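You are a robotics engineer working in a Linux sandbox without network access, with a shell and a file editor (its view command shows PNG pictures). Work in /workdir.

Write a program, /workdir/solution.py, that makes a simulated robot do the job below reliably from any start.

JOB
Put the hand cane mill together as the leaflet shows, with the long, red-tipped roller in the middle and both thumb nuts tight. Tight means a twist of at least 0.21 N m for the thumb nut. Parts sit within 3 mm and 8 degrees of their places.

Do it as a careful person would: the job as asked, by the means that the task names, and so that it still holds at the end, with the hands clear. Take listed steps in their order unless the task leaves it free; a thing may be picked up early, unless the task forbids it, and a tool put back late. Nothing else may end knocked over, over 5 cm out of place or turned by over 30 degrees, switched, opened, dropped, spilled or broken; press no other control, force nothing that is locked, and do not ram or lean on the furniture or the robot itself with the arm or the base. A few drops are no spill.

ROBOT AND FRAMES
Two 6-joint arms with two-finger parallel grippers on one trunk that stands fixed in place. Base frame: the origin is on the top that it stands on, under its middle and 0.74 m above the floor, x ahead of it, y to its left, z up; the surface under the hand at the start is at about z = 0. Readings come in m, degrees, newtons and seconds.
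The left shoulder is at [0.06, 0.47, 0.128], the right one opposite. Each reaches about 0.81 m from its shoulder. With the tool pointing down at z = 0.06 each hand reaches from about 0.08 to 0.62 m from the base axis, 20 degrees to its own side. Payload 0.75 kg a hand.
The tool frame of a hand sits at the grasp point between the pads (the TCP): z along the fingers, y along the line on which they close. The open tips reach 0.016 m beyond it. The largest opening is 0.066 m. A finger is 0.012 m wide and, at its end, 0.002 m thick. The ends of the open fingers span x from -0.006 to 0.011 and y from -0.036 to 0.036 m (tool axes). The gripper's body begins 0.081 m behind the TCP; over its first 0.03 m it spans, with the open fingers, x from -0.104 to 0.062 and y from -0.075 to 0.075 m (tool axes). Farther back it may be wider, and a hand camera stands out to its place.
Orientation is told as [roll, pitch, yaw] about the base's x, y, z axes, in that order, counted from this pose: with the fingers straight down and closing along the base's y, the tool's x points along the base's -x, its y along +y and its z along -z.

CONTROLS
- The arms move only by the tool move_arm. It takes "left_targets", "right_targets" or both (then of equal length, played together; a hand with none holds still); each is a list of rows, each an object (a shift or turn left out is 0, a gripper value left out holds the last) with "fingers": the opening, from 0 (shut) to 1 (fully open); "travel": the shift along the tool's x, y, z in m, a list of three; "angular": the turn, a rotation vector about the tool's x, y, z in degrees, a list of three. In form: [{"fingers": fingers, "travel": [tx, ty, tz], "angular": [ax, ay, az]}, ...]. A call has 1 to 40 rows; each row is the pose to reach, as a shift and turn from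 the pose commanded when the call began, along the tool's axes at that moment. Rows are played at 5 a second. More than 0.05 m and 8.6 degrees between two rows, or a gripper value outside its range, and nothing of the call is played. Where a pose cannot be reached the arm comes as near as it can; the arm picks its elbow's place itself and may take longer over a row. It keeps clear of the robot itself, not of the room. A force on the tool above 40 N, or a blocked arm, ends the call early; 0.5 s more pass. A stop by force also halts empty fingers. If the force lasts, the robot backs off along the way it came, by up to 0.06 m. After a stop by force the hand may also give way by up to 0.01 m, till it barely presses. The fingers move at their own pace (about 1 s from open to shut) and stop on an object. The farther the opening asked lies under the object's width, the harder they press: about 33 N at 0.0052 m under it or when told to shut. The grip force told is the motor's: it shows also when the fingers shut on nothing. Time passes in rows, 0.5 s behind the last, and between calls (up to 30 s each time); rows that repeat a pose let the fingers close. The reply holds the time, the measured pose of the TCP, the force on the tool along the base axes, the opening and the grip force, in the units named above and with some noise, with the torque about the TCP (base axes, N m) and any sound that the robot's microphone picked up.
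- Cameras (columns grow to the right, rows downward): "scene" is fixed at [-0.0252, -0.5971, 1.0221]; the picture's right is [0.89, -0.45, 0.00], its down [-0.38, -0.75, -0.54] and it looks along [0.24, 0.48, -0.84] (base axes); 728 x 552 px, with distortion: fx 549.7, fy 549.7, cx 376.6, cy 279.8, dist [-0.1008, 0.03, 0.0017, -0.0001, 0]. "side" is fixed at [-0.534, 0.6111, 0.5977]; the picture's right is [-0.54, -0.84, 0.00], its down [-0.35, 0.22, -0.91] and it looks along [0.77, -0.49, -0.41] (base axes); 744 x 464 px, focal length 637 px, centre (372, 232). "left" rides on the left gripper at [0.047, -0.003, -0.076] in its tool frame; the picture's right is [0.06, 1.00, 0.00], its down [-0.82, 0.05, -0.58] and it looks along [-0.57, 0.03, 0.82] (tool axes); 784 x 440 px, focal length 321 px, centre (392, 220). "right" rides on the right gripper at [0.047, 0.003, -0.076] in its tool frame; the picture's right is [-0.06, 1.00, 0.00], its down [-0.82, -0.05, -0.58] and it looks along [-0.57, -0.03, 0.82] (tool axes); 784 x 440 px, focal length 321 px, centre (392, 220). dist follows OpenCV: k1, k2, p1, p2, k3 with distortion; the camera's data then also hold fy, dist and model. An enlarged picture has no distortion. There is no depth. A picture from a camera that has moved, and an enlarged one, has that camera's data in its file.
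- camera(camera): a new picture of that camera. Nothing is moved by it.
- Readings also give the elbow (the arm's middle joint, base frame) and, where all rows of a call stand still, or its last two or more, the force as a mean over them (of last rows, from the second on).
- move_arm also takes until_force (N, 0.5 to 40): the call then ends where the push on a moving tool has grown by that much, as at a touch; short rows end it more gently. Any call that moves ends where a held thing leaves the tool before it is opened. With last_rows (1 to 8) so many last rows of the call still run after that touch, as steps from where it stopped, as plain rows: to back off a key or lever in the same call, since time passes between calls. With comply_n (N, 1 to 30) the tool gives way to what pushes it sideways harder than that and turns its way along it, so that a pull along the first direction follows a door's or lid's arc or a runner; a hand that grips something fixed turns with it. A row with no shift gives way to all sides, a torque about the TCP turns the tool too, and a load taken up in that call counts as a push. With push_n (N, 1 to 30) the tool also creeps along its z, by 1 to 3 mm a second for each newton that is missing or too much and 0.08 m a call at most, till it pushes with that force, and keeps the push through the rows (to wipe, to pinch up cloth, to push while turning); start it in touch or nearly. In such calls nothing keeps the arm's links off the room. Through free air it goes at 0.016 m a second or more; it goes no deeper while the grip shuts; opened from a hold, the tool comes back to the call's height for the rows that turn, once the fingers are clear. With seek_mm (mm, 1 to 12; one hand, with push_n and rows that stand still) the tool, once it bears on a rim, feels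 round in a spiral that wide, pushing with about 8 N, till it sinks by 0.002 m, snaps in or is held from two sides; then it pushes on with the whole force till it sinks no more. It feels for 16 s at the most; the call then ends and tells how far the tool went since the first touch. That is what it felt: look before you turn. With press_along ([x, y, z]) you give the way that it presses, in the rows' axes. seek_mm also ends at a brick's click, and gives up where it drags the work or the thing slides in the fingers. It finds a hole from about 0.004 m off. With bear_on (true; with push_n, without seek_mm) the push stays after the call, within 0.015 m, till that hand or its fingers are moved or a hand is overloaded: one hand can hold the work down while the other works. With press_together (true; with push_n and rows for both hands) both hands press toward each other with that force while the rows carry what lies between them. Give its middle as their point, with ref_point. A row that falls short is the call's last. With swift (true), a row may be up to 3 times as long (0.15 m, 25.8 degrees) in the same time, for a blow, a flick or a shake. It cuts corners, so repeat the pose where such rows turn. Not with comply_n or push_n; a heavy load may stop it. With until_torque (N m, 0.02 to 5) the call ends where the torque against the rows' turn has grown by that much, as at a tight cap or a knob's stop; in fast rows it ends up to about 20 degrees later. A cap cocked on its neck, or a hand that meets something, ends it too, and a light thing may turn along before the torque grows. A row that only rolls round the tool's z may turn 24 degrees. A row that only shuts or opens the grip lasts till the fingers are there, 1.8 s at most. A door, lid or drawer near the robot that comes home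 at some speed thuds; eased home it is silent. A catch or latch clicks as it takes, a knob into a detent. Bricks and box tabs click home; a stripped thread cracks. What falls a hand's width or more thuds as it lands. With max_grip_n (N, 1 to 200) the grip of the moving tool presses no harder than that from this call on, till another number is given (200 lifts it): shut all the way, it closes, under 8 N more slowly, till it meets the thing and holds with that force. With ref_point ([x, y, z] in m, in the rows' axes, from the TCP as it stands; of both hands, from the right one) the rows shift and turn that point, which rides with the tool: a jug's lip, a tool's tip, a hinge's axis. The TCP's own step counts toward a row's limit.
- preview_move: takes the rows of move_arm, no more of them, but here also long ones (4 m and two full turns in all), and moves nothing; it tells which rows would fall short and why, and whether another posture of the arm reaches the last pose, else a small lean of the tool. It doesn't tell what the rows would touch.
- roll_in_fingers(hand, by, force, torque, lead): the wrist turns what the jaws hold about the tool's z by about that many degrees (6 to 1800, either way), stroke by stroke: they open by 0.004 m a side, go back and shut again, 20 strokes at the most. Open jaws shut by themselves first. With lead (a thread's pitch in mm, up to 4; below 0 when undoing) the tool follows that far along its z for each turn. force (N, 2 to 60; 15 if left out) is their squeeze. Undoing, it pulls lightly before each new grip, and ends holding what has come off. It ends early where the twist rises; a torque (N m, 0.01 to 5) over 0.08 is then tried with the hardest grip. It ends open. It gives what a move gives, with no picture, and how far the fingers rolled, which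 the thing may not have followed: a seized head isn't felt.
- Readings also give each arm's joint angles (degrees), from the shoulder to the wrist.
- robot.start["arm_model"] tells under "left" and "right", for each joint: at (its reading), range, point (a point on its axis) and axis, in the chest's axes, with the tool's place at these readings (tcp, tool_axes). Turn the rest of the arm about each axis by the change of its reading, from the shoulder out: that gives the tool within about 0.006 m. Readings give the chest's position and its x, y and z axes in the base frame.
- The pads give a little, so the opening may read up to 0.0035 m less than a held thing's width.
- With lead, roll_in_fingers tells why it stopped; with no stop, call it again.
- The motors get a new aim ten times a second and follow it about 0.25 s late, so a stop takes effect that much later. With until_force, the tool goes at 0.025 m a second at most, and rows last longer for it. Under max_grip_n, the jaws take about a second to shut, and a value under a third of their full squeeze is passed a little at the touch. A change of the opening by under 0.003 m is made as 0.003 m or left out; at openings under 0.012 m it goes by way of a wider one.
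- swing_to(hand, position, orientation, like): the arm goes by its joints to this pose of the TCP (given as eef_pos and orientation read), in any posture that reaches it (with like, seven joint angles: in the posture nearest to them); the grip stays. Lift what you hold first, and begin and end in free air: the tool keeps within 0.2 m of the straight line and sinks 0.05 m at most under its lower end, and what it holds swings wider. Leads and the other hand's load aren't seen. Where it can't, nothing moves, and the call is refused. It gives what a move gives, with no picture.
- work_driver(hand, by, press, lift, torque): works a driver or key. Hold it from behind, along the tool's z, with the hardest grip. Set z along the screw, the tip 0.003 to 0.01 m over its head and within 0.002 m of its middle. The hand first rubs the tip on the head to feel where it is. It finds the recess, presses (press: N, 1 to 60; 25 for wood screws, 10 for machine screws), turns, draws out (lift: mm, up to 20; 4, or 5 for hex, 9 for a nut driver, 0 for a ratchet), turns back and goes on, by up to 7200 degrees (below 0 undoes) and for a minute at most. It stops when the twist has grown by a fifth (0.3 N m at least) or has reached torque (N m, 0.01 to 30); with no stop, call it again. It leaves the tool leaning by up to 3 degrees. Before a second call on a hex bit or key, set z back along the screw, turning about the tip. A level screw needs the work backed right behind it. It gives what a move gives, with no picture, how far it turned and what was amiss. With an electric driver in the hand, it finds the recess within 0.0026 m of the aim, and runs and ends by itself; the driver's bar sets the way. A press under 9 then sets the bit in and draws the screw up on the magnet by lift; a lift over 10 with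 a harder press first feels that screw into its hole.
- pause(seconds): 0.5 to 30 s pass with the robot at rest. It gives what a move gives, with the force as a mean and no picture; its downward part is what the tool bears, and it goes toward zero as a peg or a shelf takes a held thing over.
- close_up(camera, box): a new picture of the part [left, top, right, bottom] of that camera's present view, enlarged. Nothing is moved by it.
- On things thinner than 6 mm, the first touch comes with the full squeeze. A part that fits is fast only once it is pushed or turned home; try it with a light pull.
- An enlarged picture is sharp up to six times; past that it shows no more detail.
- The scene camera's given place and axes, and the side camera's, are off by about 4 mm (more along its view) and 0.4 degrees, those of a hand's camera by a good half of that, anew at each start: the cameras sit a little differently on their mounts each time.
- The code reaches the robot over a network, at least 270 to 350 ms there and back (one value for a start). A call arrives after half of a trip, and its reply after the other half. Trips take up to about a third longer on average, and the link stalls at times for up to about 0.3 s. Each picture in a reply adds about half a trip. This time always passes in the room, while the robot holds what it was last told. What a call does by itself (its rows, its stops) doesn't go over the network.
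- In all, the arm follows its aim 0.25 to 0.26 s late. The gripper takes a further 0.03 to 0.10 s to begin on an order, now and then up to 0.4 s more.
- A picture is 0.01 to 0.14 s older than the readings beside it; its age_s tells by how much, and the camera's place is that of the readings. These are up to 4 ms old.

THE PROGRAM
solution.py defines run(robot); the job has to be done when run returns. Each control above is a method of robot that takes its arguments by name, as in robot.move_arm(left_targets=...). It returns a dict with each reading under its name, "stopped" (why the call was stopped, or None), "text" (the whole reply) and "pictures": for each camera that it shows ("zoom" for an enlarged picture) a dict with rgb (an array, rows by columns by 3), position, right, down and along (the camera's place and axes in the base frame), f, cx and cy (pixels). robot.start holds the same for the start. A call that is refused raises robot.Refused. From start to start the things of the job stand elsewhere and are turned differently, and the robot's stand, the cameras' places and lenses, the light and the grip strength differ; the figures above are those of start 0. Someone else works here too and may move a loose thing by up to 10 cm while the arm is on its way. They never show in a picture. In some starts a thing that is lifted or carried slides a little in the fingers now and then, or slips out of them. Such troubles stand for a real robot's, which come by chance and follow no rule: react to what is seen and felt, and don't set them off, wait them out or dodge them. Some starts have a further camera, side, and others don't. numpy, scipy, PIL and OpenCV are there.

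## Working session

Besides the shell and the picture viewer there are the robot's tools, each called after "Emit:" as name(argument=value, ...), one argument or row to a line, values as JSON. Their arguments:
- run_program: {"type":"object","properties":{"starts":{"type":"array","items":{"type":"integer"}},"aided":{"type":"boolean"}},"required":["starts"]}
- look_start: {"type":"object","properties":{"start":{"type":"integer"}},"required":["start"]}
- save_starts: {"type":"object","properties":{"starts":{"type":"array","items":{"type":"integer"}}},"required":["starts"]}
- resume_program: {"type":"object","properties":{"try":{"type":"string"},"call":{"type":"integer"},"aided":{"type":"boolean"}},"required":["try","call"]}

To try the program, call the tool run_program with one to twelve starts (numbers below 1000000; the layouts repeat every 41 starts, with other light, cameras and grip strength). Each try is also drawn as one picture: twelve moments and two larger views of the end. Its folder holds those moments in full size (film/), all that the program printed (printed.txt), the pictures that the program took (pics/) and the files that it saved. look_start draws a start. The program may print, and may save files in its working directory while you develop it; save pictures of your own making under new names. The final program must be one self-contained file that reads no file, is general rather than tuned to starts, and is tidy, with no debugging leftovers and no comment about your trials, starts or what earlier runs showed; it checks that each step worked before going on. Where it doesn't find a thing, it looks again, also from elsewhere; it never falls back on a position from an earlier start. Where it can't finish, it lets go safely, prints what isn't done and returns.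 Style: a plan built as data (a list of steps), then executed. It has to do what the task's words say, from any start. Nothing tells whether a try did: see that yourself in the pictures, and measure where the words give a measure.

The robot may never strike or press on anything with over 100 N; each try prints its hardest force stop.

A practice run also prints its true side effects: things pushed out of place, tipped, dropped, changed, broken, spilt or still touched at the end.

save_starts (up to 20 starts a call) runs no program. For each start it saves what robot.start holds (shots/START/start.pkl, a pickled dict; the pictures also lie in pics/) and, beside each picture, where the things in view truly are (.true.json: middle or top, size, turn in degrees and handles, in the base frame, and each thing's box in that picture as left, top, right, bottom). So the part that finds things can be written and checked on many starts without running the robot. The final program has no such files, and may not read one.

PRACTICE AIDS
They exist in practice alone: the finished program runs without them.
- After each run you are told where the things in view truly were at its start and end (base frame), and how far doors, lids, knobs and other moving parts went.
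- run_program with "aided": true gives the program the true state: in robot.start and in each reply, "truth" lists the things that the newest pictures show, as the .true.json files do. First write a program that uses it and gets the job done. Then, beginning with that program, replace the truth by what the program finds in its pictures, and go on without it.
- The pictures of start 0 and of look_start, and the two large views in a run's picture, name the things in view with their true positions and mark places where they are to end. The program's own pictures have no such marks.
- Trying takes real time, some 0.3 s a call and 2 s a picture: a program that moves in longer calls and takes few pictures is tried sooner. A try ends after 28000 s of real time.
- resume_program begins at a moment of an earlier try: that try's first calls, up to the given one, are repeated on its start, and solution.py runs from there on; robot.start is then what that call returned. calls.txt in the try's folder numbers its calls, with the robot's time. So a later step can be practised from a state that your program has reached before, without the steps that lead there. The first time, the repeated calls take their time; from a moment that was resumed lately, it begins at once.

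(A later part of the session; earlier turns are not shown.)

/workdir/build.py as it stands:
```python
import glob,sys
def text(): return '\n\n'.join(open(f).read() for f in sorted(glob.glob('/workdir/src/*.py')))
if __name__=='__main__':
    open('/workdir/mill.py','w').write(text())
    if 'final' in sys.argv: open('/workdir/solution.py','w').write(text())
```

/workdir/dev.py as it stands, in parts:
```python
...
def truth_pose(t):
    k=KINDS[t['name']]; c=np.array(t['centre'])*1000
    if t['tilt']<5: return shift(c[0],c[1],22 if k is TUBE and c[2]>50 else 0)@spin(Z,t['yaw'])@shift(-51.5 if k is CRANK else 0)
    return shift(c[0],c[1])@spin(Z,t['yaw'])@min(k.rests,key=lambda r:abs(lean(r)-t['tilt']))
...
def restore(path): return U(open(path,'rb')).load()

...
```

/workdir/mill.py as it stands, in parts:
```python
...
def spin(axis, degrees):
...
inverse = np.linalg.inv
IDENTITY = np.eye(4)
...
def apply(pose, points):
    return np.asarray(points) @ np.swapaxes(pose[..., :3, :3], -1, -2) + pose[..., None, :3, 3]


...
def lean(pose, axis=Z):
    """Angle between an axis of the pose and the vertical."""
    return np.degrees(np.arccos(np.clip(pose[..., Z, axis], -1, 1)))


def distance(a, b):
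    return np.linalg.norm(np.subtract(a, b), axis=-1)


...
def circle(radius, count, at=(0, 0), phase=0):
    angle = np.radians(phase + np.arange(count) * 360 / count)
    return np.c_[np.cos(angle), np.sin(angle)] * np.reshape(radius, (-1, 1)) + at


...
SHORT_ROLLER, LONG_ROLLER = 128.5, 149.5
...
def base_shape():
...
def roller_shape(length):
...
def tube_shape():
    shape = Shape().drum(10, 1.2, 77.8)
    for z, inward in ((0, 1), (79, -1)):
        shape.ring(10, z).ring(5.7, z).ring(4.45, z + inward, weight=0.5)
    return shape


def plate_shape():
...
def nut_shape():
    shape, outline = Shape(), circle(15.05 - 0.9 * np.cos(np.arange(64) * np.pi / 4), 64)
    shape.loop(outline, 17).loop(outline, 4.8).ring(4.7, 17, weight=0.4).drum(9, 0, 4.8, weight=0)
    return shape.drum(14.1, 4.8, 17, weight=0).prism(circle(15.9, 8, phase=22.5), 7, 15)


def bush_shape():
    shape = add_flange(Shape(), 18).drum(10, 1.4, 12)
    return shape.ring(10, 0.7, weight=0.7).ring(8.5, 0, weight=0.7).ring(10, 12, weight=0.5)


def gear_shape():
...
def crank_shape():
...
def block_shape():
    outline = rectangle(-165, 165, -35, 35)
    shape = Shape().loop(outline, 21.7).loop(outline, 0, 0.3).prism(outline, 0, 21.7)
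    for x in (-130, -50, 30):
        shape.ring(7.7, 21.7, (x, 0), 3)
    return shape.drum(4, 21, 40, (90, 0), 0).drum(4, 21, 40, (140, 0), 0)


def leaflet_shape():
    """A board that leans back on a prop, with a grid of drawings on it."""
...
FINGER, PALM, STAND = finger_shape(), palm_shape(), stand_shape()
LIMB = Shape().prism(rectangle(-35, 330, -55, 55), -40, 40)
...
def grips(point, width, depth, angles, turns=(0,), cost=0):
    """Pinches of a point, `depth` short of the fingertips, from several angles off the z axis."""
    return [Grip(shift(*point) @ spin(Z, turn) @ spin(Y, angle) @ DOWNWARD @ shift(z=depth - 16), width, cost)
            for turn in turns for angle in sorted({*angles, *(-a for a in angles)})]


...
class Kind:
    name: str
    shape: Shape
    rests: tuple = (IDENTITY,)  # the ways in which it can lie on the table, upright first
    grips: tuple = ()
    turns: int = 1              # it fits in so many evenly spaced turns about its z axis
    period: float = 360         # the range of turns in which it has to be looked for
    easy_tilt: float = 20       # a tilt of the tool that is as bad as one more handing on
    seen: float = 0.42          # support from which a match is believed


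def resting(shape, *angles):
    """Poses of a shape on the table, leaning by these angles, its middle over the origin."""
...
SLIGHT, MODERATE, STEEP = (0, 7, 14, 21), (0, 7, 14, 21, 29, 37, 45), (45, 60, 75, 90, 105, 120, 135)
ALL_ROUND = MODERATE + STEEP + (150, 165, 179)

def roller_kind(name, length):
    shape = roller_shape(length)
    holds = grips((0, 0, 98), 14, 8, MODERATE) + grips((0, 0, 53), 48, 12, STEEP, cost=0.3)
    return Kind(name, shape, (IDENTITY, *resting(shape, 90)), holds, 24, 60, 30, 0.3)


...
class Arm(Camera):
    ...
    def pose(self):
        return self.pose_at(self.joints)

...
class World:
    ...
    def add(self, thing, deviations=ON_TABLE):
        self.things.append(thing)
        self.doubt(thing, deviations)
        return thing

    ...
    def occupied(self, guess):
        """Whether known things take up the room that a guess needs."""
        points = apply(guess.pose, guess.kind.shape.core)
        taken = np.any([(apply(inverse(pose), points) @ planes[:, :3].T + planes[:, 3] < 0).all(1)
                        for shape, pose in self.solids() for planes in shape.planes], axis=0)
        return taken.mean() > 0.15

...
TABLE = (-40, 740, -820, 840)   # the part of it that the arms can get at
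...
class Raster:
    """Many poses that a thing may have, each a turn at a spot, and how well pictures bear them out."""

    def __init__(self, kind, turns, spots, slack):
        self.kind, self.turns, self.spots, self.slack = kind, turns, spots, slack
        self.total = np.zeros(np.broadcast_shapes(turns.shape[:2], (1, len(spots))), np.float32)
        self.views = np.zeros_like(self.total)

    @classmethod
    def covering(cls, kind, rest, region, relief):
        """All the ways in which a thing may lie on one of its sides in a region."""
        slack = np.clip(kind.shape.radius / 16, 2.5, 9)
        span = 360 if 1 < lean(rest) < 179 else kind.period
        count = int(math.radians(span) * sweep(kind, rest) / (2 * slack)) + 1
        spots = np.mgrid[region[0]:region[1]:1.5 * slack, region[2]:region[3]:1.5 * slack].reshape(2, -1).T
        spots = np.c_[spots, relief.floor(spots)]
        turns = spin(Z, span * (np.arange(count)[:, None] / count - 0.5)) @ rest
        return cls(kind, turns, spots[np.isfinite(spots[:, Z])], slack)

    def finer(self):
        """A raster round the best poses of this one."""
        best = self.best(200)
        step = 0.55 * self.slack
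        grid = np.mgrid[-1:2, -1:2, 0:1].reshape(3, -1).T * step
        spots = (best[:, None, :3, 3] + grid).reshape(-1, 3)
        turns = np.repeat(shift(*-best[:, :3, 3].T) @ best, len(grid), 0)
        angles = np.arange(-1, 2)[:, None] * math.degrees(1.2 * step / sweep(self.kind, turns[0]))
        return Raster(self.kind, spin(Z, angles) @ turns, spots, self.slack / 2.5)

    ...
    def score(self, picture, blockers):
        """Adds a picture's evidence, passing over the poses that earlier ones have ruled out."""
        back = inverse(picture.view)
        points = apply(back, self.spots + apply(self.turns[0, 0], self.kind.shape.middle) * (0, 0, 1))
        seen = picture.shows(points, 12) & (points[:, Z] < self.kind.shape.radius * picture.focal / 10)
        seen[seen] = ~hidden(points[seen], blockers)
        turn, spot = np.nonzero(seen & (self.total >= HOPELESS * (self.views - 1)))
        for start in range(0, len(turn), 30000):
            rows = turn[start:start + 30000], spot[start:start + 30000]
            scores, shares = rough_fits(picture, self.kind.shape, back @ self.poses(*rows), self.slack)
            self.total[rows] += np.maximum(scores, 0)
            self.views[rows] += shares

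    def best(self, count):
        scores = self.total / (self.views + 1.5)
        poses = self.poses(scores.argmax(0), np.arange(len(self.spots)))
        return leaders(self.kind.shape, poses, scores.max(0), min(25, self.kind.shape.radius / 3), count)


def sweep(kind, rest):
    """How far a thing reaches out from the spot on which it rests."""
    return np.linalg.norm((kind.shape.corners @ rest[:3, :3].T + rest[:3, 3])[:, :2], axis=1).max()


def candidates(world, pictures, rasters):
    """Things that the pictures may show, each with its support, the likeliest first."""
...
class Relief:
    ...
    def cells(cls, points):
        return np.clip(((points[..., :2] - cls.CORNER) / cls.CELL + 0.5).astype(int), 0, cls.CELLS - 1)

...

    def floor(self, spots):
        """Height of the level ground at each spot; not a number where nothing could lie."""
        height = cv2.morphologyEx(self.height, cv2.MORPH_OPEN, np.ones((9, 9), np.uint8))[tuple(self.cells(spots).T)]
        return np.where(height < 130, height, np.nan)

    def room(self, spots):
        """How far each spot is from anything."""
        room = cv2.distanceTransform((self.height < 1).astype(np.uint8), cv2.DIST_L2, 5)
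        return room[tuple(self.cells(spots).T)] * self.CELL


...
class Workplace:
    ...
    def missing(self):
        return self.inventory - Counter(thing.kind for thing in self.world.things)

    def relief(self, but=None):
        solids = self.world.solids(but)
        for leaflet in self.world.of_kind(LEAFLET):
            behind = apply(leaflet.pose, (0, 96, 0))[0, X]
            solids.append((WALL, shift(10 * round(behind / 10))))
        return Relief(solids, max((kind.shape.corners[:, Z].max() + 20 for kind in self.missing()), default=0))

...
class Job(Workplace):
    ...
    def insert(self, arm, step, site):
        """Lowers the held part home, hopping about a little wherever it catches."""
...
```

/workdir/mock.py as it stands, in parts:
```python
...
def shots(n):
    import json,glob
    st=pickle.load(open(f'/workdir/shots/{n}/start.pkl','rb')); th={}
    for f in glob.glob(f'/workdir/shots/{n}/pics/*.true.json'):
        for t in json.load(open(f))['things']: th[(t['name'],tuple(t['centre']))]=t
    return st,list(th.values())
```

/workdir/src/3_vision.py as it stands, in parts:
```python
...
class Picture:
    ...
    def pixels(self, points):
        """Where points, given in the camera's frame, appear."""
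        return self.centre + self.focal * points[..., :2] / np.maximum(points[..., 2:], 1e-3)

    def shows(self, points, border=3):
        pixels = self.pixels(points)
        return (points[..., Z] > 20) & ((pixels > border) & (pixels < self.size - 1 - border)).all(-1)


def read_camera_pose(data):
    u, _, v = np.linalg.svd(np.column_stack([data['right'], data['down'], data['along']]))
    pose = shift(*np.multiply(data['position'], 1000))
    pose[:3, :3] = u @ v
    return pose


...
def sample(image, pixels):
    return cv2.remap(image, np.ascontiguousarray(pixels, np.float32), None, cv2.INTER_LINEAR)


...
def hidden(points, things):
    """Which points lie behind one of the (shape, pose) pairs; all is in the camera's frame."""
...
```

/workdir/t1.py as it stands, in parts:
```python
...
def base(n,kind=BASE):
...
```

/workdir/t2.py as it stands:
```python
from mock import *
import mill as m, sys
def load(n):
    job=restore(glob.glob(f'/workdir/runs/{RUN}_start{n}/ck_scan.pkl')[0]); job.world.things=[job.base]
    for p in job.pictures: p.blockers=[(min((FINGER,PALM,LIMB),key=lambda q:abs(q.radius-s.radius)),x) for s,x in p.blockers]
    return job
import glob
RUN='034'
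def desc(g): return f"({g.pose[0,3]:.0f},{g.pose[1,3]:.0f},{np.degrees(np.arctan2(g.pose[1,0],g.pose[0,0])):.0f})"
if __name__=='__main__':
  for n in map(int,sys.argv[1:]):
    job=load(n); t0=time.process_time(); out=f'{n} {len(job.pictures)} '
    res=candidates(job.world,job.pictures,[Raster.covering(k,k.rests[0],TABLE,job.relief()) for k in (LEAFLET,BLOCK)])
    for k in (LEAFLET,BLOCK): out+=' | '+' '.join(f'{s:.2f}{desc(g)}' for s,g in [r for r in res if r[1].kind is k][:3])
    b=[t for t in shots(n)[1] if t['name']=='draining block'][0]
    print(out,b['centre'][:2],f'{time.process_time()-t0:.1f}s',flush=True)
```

View /workdir/tmp/v.jpg

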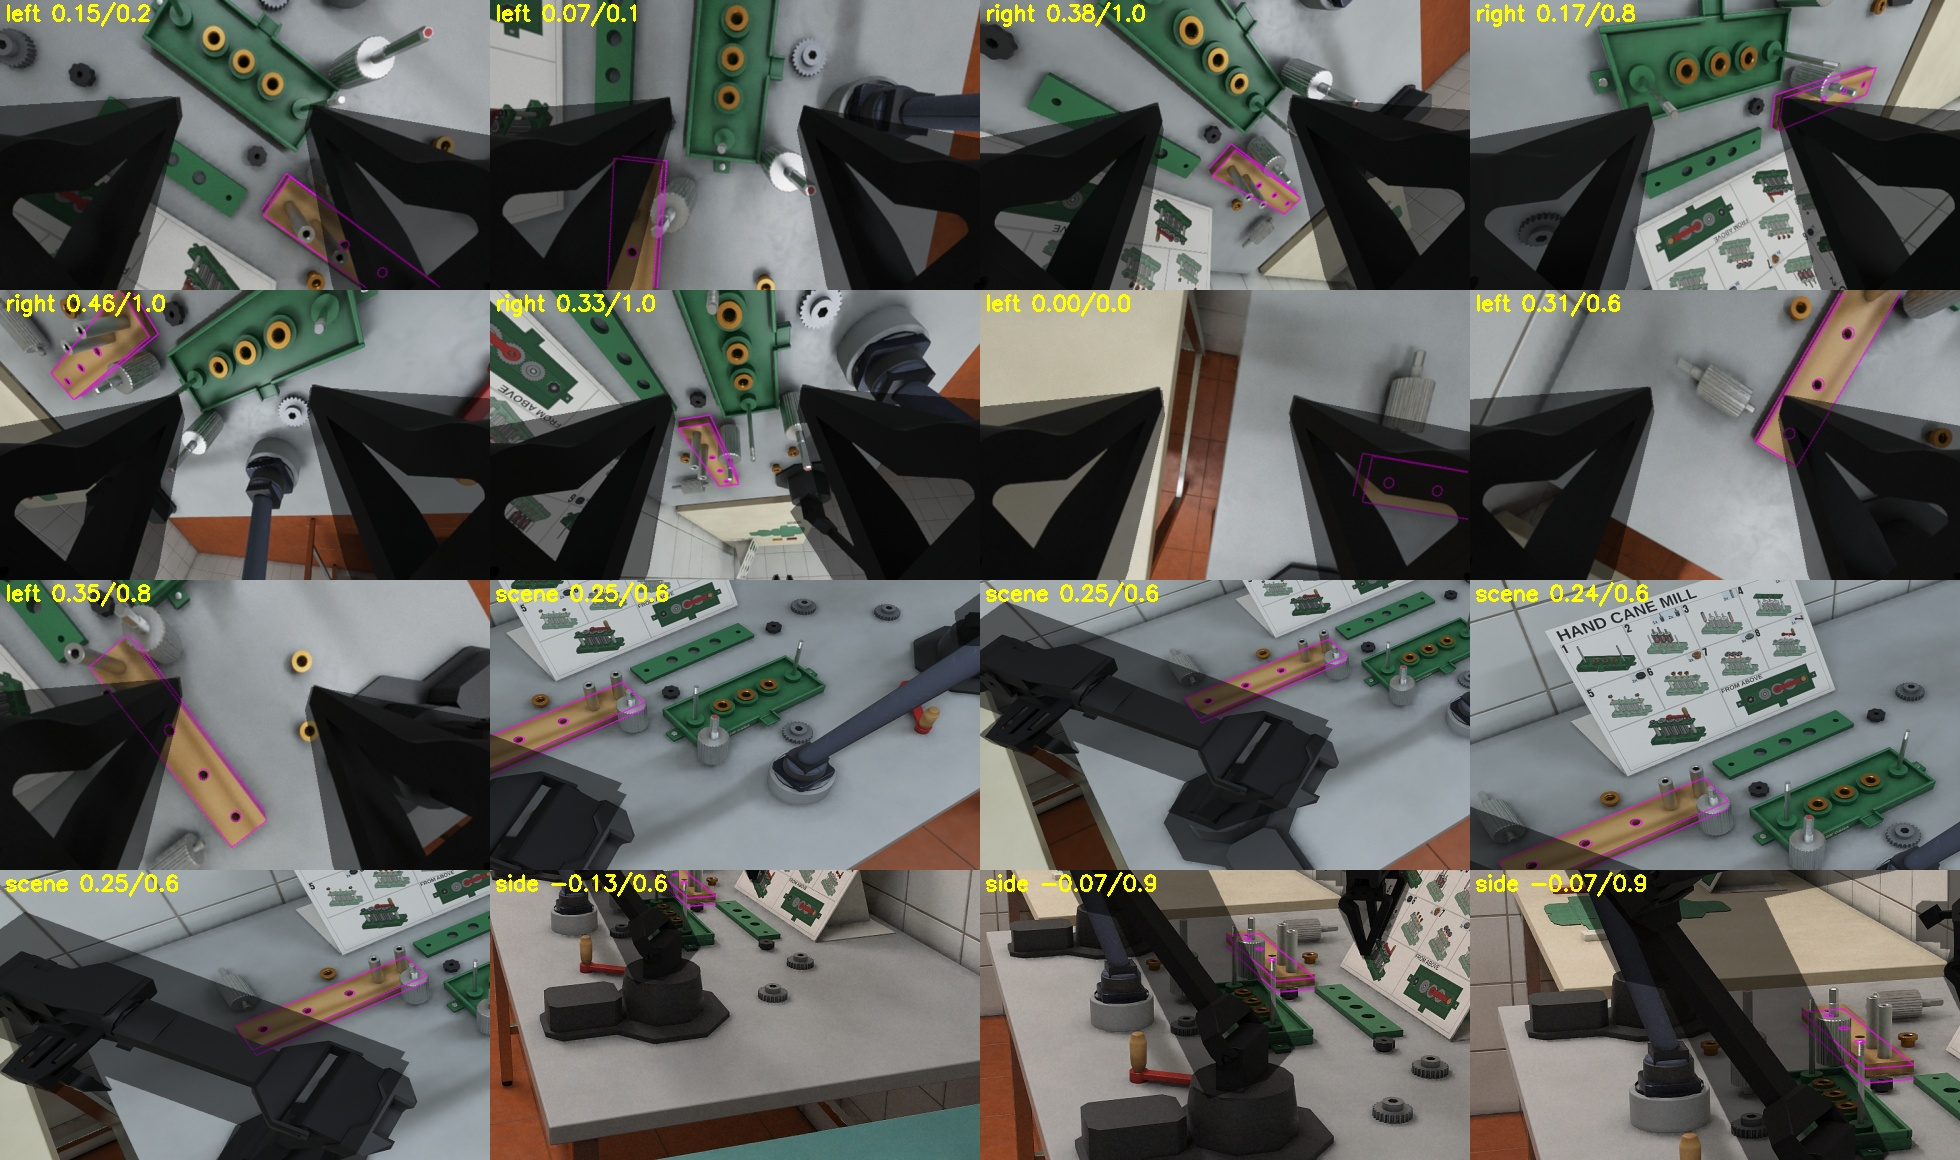

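```bash
cd /workdir; cat > t3.py <<'E'
from t2 import *
import collections
R=collections.defaultdict(list)
for n in (0,1,2,4,6,7,8,9,13,16,21):
    job=load(n); w=job.world; th=shots(n)[1]
    for t in th+[dict(name='base')]:
        if t['name'] not in ('base','draining block','bridge plate','crank','bronze bush','gear','thumb nut'): continue
        P=job.base.pose if t['name']=='base' else truth_pose(t)
        pts={'base':[[35,0,16],[-35,0,16]],'draining block':[[0,0,22],[-90,0,22]],'bridge plate':[[25,0,12],[-25,0,12]],'crank':[[40,0,14],[60,0,14]],'bronze bush':np.c_[circle(12,4),[18]*4],'gear':[[0,0,22]]+np.c_[circle(18,4),[12]*4].tolist(),'thumb nut':np.c_[circle(10,4),[17]*4]}[t['name']]
        for p in job.pictures:
            q=apply(inverse(p.view)@P,np.array(pts,float))
            if p.shows(q).all() and not hidden(q,p.blockers+[(STAND,inverse(p.view))]).any():
                c=cv2.cvtColor(sample(p.rgb,p.pixels(q)[None]).astype(np.float32)/255,cv2.COLOR_RGB2HSV)[0]; c=c[c[:,1].argmax()]; c[0]=(c[0]+60)%360-60
                R[t['name']].append(c)
for k,v in R.items(): print(k,len(v),*np.percentile(v,[5,15,50,85,95],axis=0).T)
E
python3 t3.py
```

```text
bronze bush 316 [26.8  29.04 31.6  36.46 43.09] [0.47 0.62 0.75 0.83 0.94] [0.2  0.29 0.45 0.71 0.9 ]
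gear 276 [ 20.    34.29  60.   199.29 210.  ] [0.05 0.07 0.13 0.28 0.4 ] [0.04 0.06 0.09 0.3  0.43]
bridge plate 158 [116.47 121.62 132.27 141.33 144.83] [0.34 0.36 0.46 0.5  0.52] [0.31 0.35 0.4  0.45 0.5 ]
crank 94 [2.14 3.22 4.45 5.33 5.89] [0.63 0.67 0.75 0.78 0.8 ] [0.55 0.58 0.62 0.69 0.74]
thumb nut 191 [  4.29  22.5   40.   210.   220.  ] [0.03 0.04 0.1  0.19 0.24] [0.1  0.16 0.22 0.3  0.39]
draining block 102 [32.08 32.63 34.67 36.8  40.61] [0.36 0.45 0.51 0.56 0.6 ] [0.57 0.6  0.68 0.72 0.73]
base 203 [ 42.86 118.1  129.6  140.96 144.71] [0.2  0.31 0.42 0.51 0.56] [0.31 0.33 0.4  0.45 0.49]
```

```bash
cd /workdir; python3 - <<'E'
p='/workdir/src/2_shapes.py'; s=open(p).read()
s=s.replace("    seen: float = 0.42          # support from which a match is believed\n","    seen: float = 0.42          # support from which a match is believed\n    hue: float = None           # in degrees, if it has a strong colour\n")
a=s.index("def roller_kind(")
s=s[:a]+'''RED, AMBER, GREEN = 4, 36, 131


def roller_kind(name, length):
    holds = grips((0, 0, 98), 14, 8, MODERATE) + grips((0, 0, 53), 48, 12, STEEP, cost=0.3)
    return part_kind(name, roller_shape(length), (90,), holds, turns=24, period=60, easy_tilt=30, seen=0.3)


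def part_kind(name, shape, leans, holds, **details):
    return Kind(name, shape, (IDENTITY, *resting(shape, *leans)), holds, **details)


BASE = Kind('base', base_shape(), period=180, hue=GREEN)
BLOCK = Kind('draining block', block_shape(), hue=AMBER)
LEAFLET = Kind('leaflet', leaflet_shape(), (spin(Z, -90),), period=100, seen=0.47)
SHORT, LONG = roller_kind('short roller', SHORT_ROLLER), roller_kind('long roller', LONG_ROLLER)
TUBE = part_kind('spacer tube', tube_shape(), (90,),
                 grips((0, 0, 64), 20, 8, MODERATE) + grips((0, 0, 42), 20, 6, STEEP, cost=0.3),
                 turns=24, period=0, easy_tilt=30)
PLATE = part_kind('bridge plate', plate_shape(), (), grips((0, 0, 7.5), 50, 5, MODERATE),
                  turns=2, period=180, easy_tilt=25, hue=GREEN)
NUT = part_kind('thumb nut', nut_shape(), (90, 180), grips((0, 0, 11.5), 30, 5.5, ALL_ROUND),
                turns=8, period=45, seen=0.35)
BUSH = part_kind('bronze bush', bush_shape(), (69, 180), grips((0, 0, 15), 30, 3.5, ALL_ROUND),
                 turns=24, period=0, hue=AMBER)
GEAR = part_kind('gear', gear_shape(), (90, 180),
                 grips((0, 0, 18), 27, 3.5, SLIGHT, (0, 15, 30, 45))
                 + grips((0, 0, 8), 50, 4, ALL_ROUND[3:], (0, 30), cost=0.3), turns=6, period=60)
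CRANK = part_kind('crank', crank_shape(), (), grips((38, 0, 9), 17, 5.5, MODERATE, (0, 180)), easy_tilt=30, hue=RED)
'''
open(p,'w').write(s)
p='/workdir/src/3_vision.py'; s=open(p).read()
s=s.replace('''

def read_camera_pose(''','''
    def tinted(self, hue):
        """1 where the picture has about this hue, else 0."""
        hues, saturation, _ = cv2.split(cv2.cvtColor(self.rgb.astype(np.float32), cv2.COLOR_RGB2HSV))
        return ((np.abs((hues - hue + 180) % 360 - 180) < 18) & (saturation > 0.3)).astype(np.float32)


def read_camera_pose(''')
open(p,'w').write(s)
p='/workdir/src/6_search.py'; s=open(p).read()
a=s.index("    @classmethod\n    def covering"); b=s.index("    def finer(")
s=s[:a]+'''    @classmethod
    def covering(cls, kind, rest, spots):
        """All the ways in which a thing may lie on one of its sides at these spots."""
        span = 360 if 1 < lean(rest) < 179 else kind.period
        count = int(math.radians(span) * sweep(kind, rest) / (2 * leeway(kind))) + 1
        return cls(kind, spin(Z, span * (np.arange(count)[:, None] / count - 0.5)) @ rest, spots, leeway(kind))

'''+s[b:]
s=s.replace('''def sweep(kind, rest):''','''def leeway(kind):
    return np.clip(kind.shape.radius / 16, 2.5, 9)


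def likely_spots(kind, region, relief, pictures):
    """A grid over the level ground of a region, thinned to where these pictures show the kind's colour."""
    step = 1.5 * leeway(kind)
    spots = np.mgrid[region[0]:region[1]:step, region[2]:region[3]:step].reshape(2, -1).T
    spots = np.c_[spots, relief.floor(spots)]
    spots = spots[spots[:, Z] < (130 if kind.grips else 1)]
    if kind.hue is None:
        return spots
    votes = np.zeros(len(spots))
    ring = np.insert(circle(np.clip(kind.shape.radius / 6, 11, 30), 6), Z, 15, 1)
    for picture in pictures:
        points = apply(inverse(picture.view), spots[:, None] + ring)
        for rows in np.array_split(np.flatnonzero(picture.shows(points[:, 0])), 5):
            if len(rows):
                votes[rows] += sample(picture.tinted(kind.hue), picture.pixels(points[rows])).max(1) - 0.25
    return spots[votes >= 0]


def sweep(kind, rest):''')
s=s.replace('''                scores, shares = rough_fits''','''                scores, shares = rough_fits''')
s=s.replace("""            self.total[rows] += np.maximum(scores, 0)
            self.views[rows] += shares
""","""            self.total[rows] += steepness[rows[1]] * np.maximum(scores, 0)
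            self.views[rows] += steepness[rows[1]] * shares
""").replace("""        turn, spot = np.nonzero(seen""","""        steepness = np.abs(points @ back[:3, Z]) / np.linalg.norm(points, axis=1)
        turn, spot = np.nonzero(seen""").replace("(self.views + 1.5)","(self.views + 1)").replace("(self.views - 1))","(self.views - 0.8))")
open(p,'w').write(s)
p='/workdir/src/7_planning.py'; s=open(p).read()
a=s.index("    def floor(self"); b=s.index("    def room(self")
s=s[:a]+'''    def floor(self, spots):
        """Height of the level ground at each spot."""
        return cv2.morphologyEx(self.height, cv2.MORPH_OPEN, np.ones((9, 9), np.uint8))[tuple(self.cells(spots).T)]

'''+s[b:]
open(p,'w').write(s)
E
python3 build.py
cat > t2.py <<'E'
from mock import *
import mill as m, sys, glob
RUN='034'
def load(n):
    job=restore(glob.glob(f'/workdir/runs/{RUN}_start{n}/ck_scan.pkl')[0]); job.world.things=[job.base]
    for p in job.pictures: p.blockers=[(min((FINGER,PALM,LIMB),key=lambda q:abs(q.radius-s.radius)),x) for s,x in p.blockers]
    return job
def desc(g): return f"({g.pose[0,3]:.0f},{g.pose[1,3]:.0f},{np.degrees(np.arctan2(g.pose[1,0],g.pose[0,0])):.0f})"
def find(job,kinds,th,rests):
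    rel=job.relief(); R=[]
    for k in kinds:
        sp=likely_spots(k,TABLE,rel,job.pictures); R+=[Raster.covering(k,r,sp) for r in k.rests if rests(k,r)]
    out={}; false={}
    for s,g in candidates(job.world,job.pictures,R):
        mid=apply(g.pose,g.kind.shape.middle)[0]
        ok=[t for t in th if t['name']==g.kind.name and distance(np.array(t['centre'][:2])*1000,mid[:2])<15 and abs(t['tilt']-lean(g.pose))<20] or g.kind is LEAFLET
        occ=job.world.occupied(g)
        if s>=g.kind.seen and job.missing()[g.kind] and not occ:
            job.world.add(g); out.setdefault(g.kind.name,[]).append(f"{s:.2f}"+('' if ok else 'WRONG'+desc(g)))
        elif not ok: false.setdefault(g.kind.name,f"{s:.2f}{'o' if occ else ''}")
    return ' '.join(f"{k.name[:1]}{k.name.split()[-1][:3]} {','.join(out.get(k.name,[]))}[{false.get(k.name,'')}]" for k in kinds)
if __name__=='__main__':
  for n in map(int,sys.argv[1:]):
    job=load(n); t0=time.process_time(); th=shots(n)[1]
    a=find(job,(LEAFLET,BLOCK),th,lambda k,r:1); t1=time.process_time()
    b=find(job,(LONG,SHORT,TUBE,PLATE,NUT,BUSH,GEAR,CRANK),th,lambda k,r:k in (LONG,SHORT,BUSH) or not 1<lean(r)<179)
    print(n,a,b,'MISSING',[k.name for k in job.missing().elements()],f'{t1-t0:.0f}+{time.process_time()-t1:.0f}s',flush=True)
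E
python3 t2.py 0 1 2 4 6 7 > tmp/a.txt & python3 t2.py 8 9 13 16 21 > tmp/b.txt; wait; sort -n tmp/a.txt tmp/b.txt
```

```text
0 llea 0.69[] dblo 0.79[0.62] lrol 0.53[0.31o] srol 0.57,0.43[0.40o] stub 0.59,0.54[0.34] bpla 0.80[0.52o] tnut 0.78WRONG(120,-196,152)[0.42o] bbus 0.63,0.61,0.60[0.42o] ggea 0.60,0.60,0.60[0.30o] ccra 0.66[0.41o] MISSING ['thumb nut'] 11+79s
1 llea 0.62[] dblo 0.72[0.54] lrol 0.40[0.33o] srol 0.41,0.39[0.33o] stub 0.53[0.27o] bpla 0.78[0.59o] tnut 0.69WRONG(350,-243,169),0.69WRONG(227,-263,159)[0.38o] bbus 0.60,0.56,0.56[0.36] ggea 0.57,0.55,0.55[0.36o] ccra 0.66[0.36] MISSING ['spacer tube'] 10+81s
2 llea 0.65[] dblo 0.72[0.56] lrol 0.45[0.37o] srol 0.54,0.48[0.35o] stub 0.58,0.52[0.29o] bpla 0.71[0.54o] tnut 0.64WRONG(187,31,174),0.61[0.62o] bbus 0.56,0.55[0.37o] ggea 0.61,0.55,0.51[0.34o] ccra 0.71[0.32] MISSING ['bronze bush'] 9+78s
4 llea 0.66[] dblo 0.76[0.52] lrol 0.50[0.48o] srol 0.49,0.49[0.36o] stub 0.54,0.52[0.33o] bpla 0.79[0.55o] tnut 0.73WRONG(32,-294,167),0.68[0.71o] bbus 0.62,0.62,0.58[0.35] ggea 0.60,0.59,0.49[0.29o] ccra 0.64[0.31o] MISSING [] 10+78s
6 llea 0.54[] dblo 0.77[0.33] lrol 0.41[0.39o] srol 0.48,0.40[0.39o] stub 0.57,0.54[0.31o] bpla 0.72[0.46o] tnut 0.74WRONG(206,-360,158),0.71WRONG(202,68,177)[0.42o] bbus 0.65,0.64,0.56[0.38] ggea 0.63,0.60,0.60[0.33o] ccra 0.70[0.36o] MISSING [] 9+87s
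7 llea 0.57[] dblo 0.75[0.29] lrol [0.41o] srol 0.55,0.55[0.32] stub 0.52,0.48[0.33o] bpla 0.71[0.50o] tnut 0.64,0.59[0.48o] bbus 0.63,0.60,0.52[0.38] ggea 0.53,0.47,0.44[0.30o] ccra 0.67[0.31o] MISSING ['long roller'] 11+83s
8 llea 0.56[] dblo 0.60[0.54] lrol 0.55[0.37o] srol 0.45,0.41[0.50o] stub 0.58,0.51[0.24o] bpla 0.73[0.50o] tnut 0.78WRONG(132,-116,158),0.70WRONG(172,-315,171)[0.70o] bbus 0.60,0.56,0.55[0.39o] ggea 0.61,0.59,0.56[0.33o] ccra 0.64[0.50o] MISSING [] 11+84s
9 llea 0.62[] dblo 0.77[0.59] lrol 0.56[0.39o] srol 0.45,0.32[0.43o] stub 0.56,0.47[0.28o] bpla 0.78[0.53o] tnut 0.74WRONG(426,-20,-179),0.72WRONG(311,-110,173)[0.38o] bbus 0.62,0.61,0.60[0.48o] ggea 0.64,0.57,0.57[0.30o] ccra 0.70[0.33o] MISSING [] 10+81s
13 llea 0.63[] dblo 0.61[0.51] lrol 0.50[0.28o] srol 0.36,0.32WRONG(490,395,7)[0.37o] stub 0.50,0.43[0.31] bpla 0.77[0.57o] tnut 0.67WRONG(295,43,163),0.67WRONG(349,-233,177)[0.67o] bbus 0.58,0.47[0.36] ggea 0.61,0.56[0.27o] ccra 0.64[0.16] MISSING ['bronze bush', 'gear'] 9+81s
16 llea 0.64[] dblo 0.66[0.52] lrol 0.48[0.29o] srol 0.49,0.40[0.32o] stub 0.55,0.52[0.36o] bpla 0.75[0.53o] tnut 0.68WRONG(246,-365,171),0.65WRONG(383,-417,-170)[0.35o] bbus 0.53,0.51,0.50[0.36] ggea 0.56,0.53,0.44[0.26o] ccra 0.62[0.28o] MISSING [] 10+71s
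21 llea 0.55[] dblo 0.70[0.52] lrol 0.45[0.40o] srol 0.57,0.42[0.39o] stub 0.60,0.59[0.40o] bpla 0.72[0.59o] tnut 0.76WRONG(111,-244,168),0.73WRONG(130,-341,174)[0.71o] bbus 0.60,0.59,0.50[0.41] ggea 0.55,0.53,0.51[0.24o] ccra 0.64[] MISSING [] 7+81s
```

```bash
cd /workdir && wc -l src/*.py && ls
```

```text
   81 src/1_frames.py
  328 src/2_shapes.py
  277 src/3_vision.py
  201 src/4_arms.py
  138 src/5_world.py
  106 src/6_search.py
  231 src/7_planning.py
  118 src/8_workplace.py
  292 src/9_job.py
 1772 total
__pycache__
build.py
cal1.py
cal2.py
cal3.py
dev.py
dry.py
fit.py
geo.py
geo2.py
geo3.py
geom.json
jt1.py
jt2.py
kin.py
last.py
lib.py
mill.py
mock.py
montage.py
old
pics
plot.py
rect.py
runs
shapes.py
shots
solution.py
src
start0
sv.py
t1.py
t2.py
t3.py
tmp
vis.py
```

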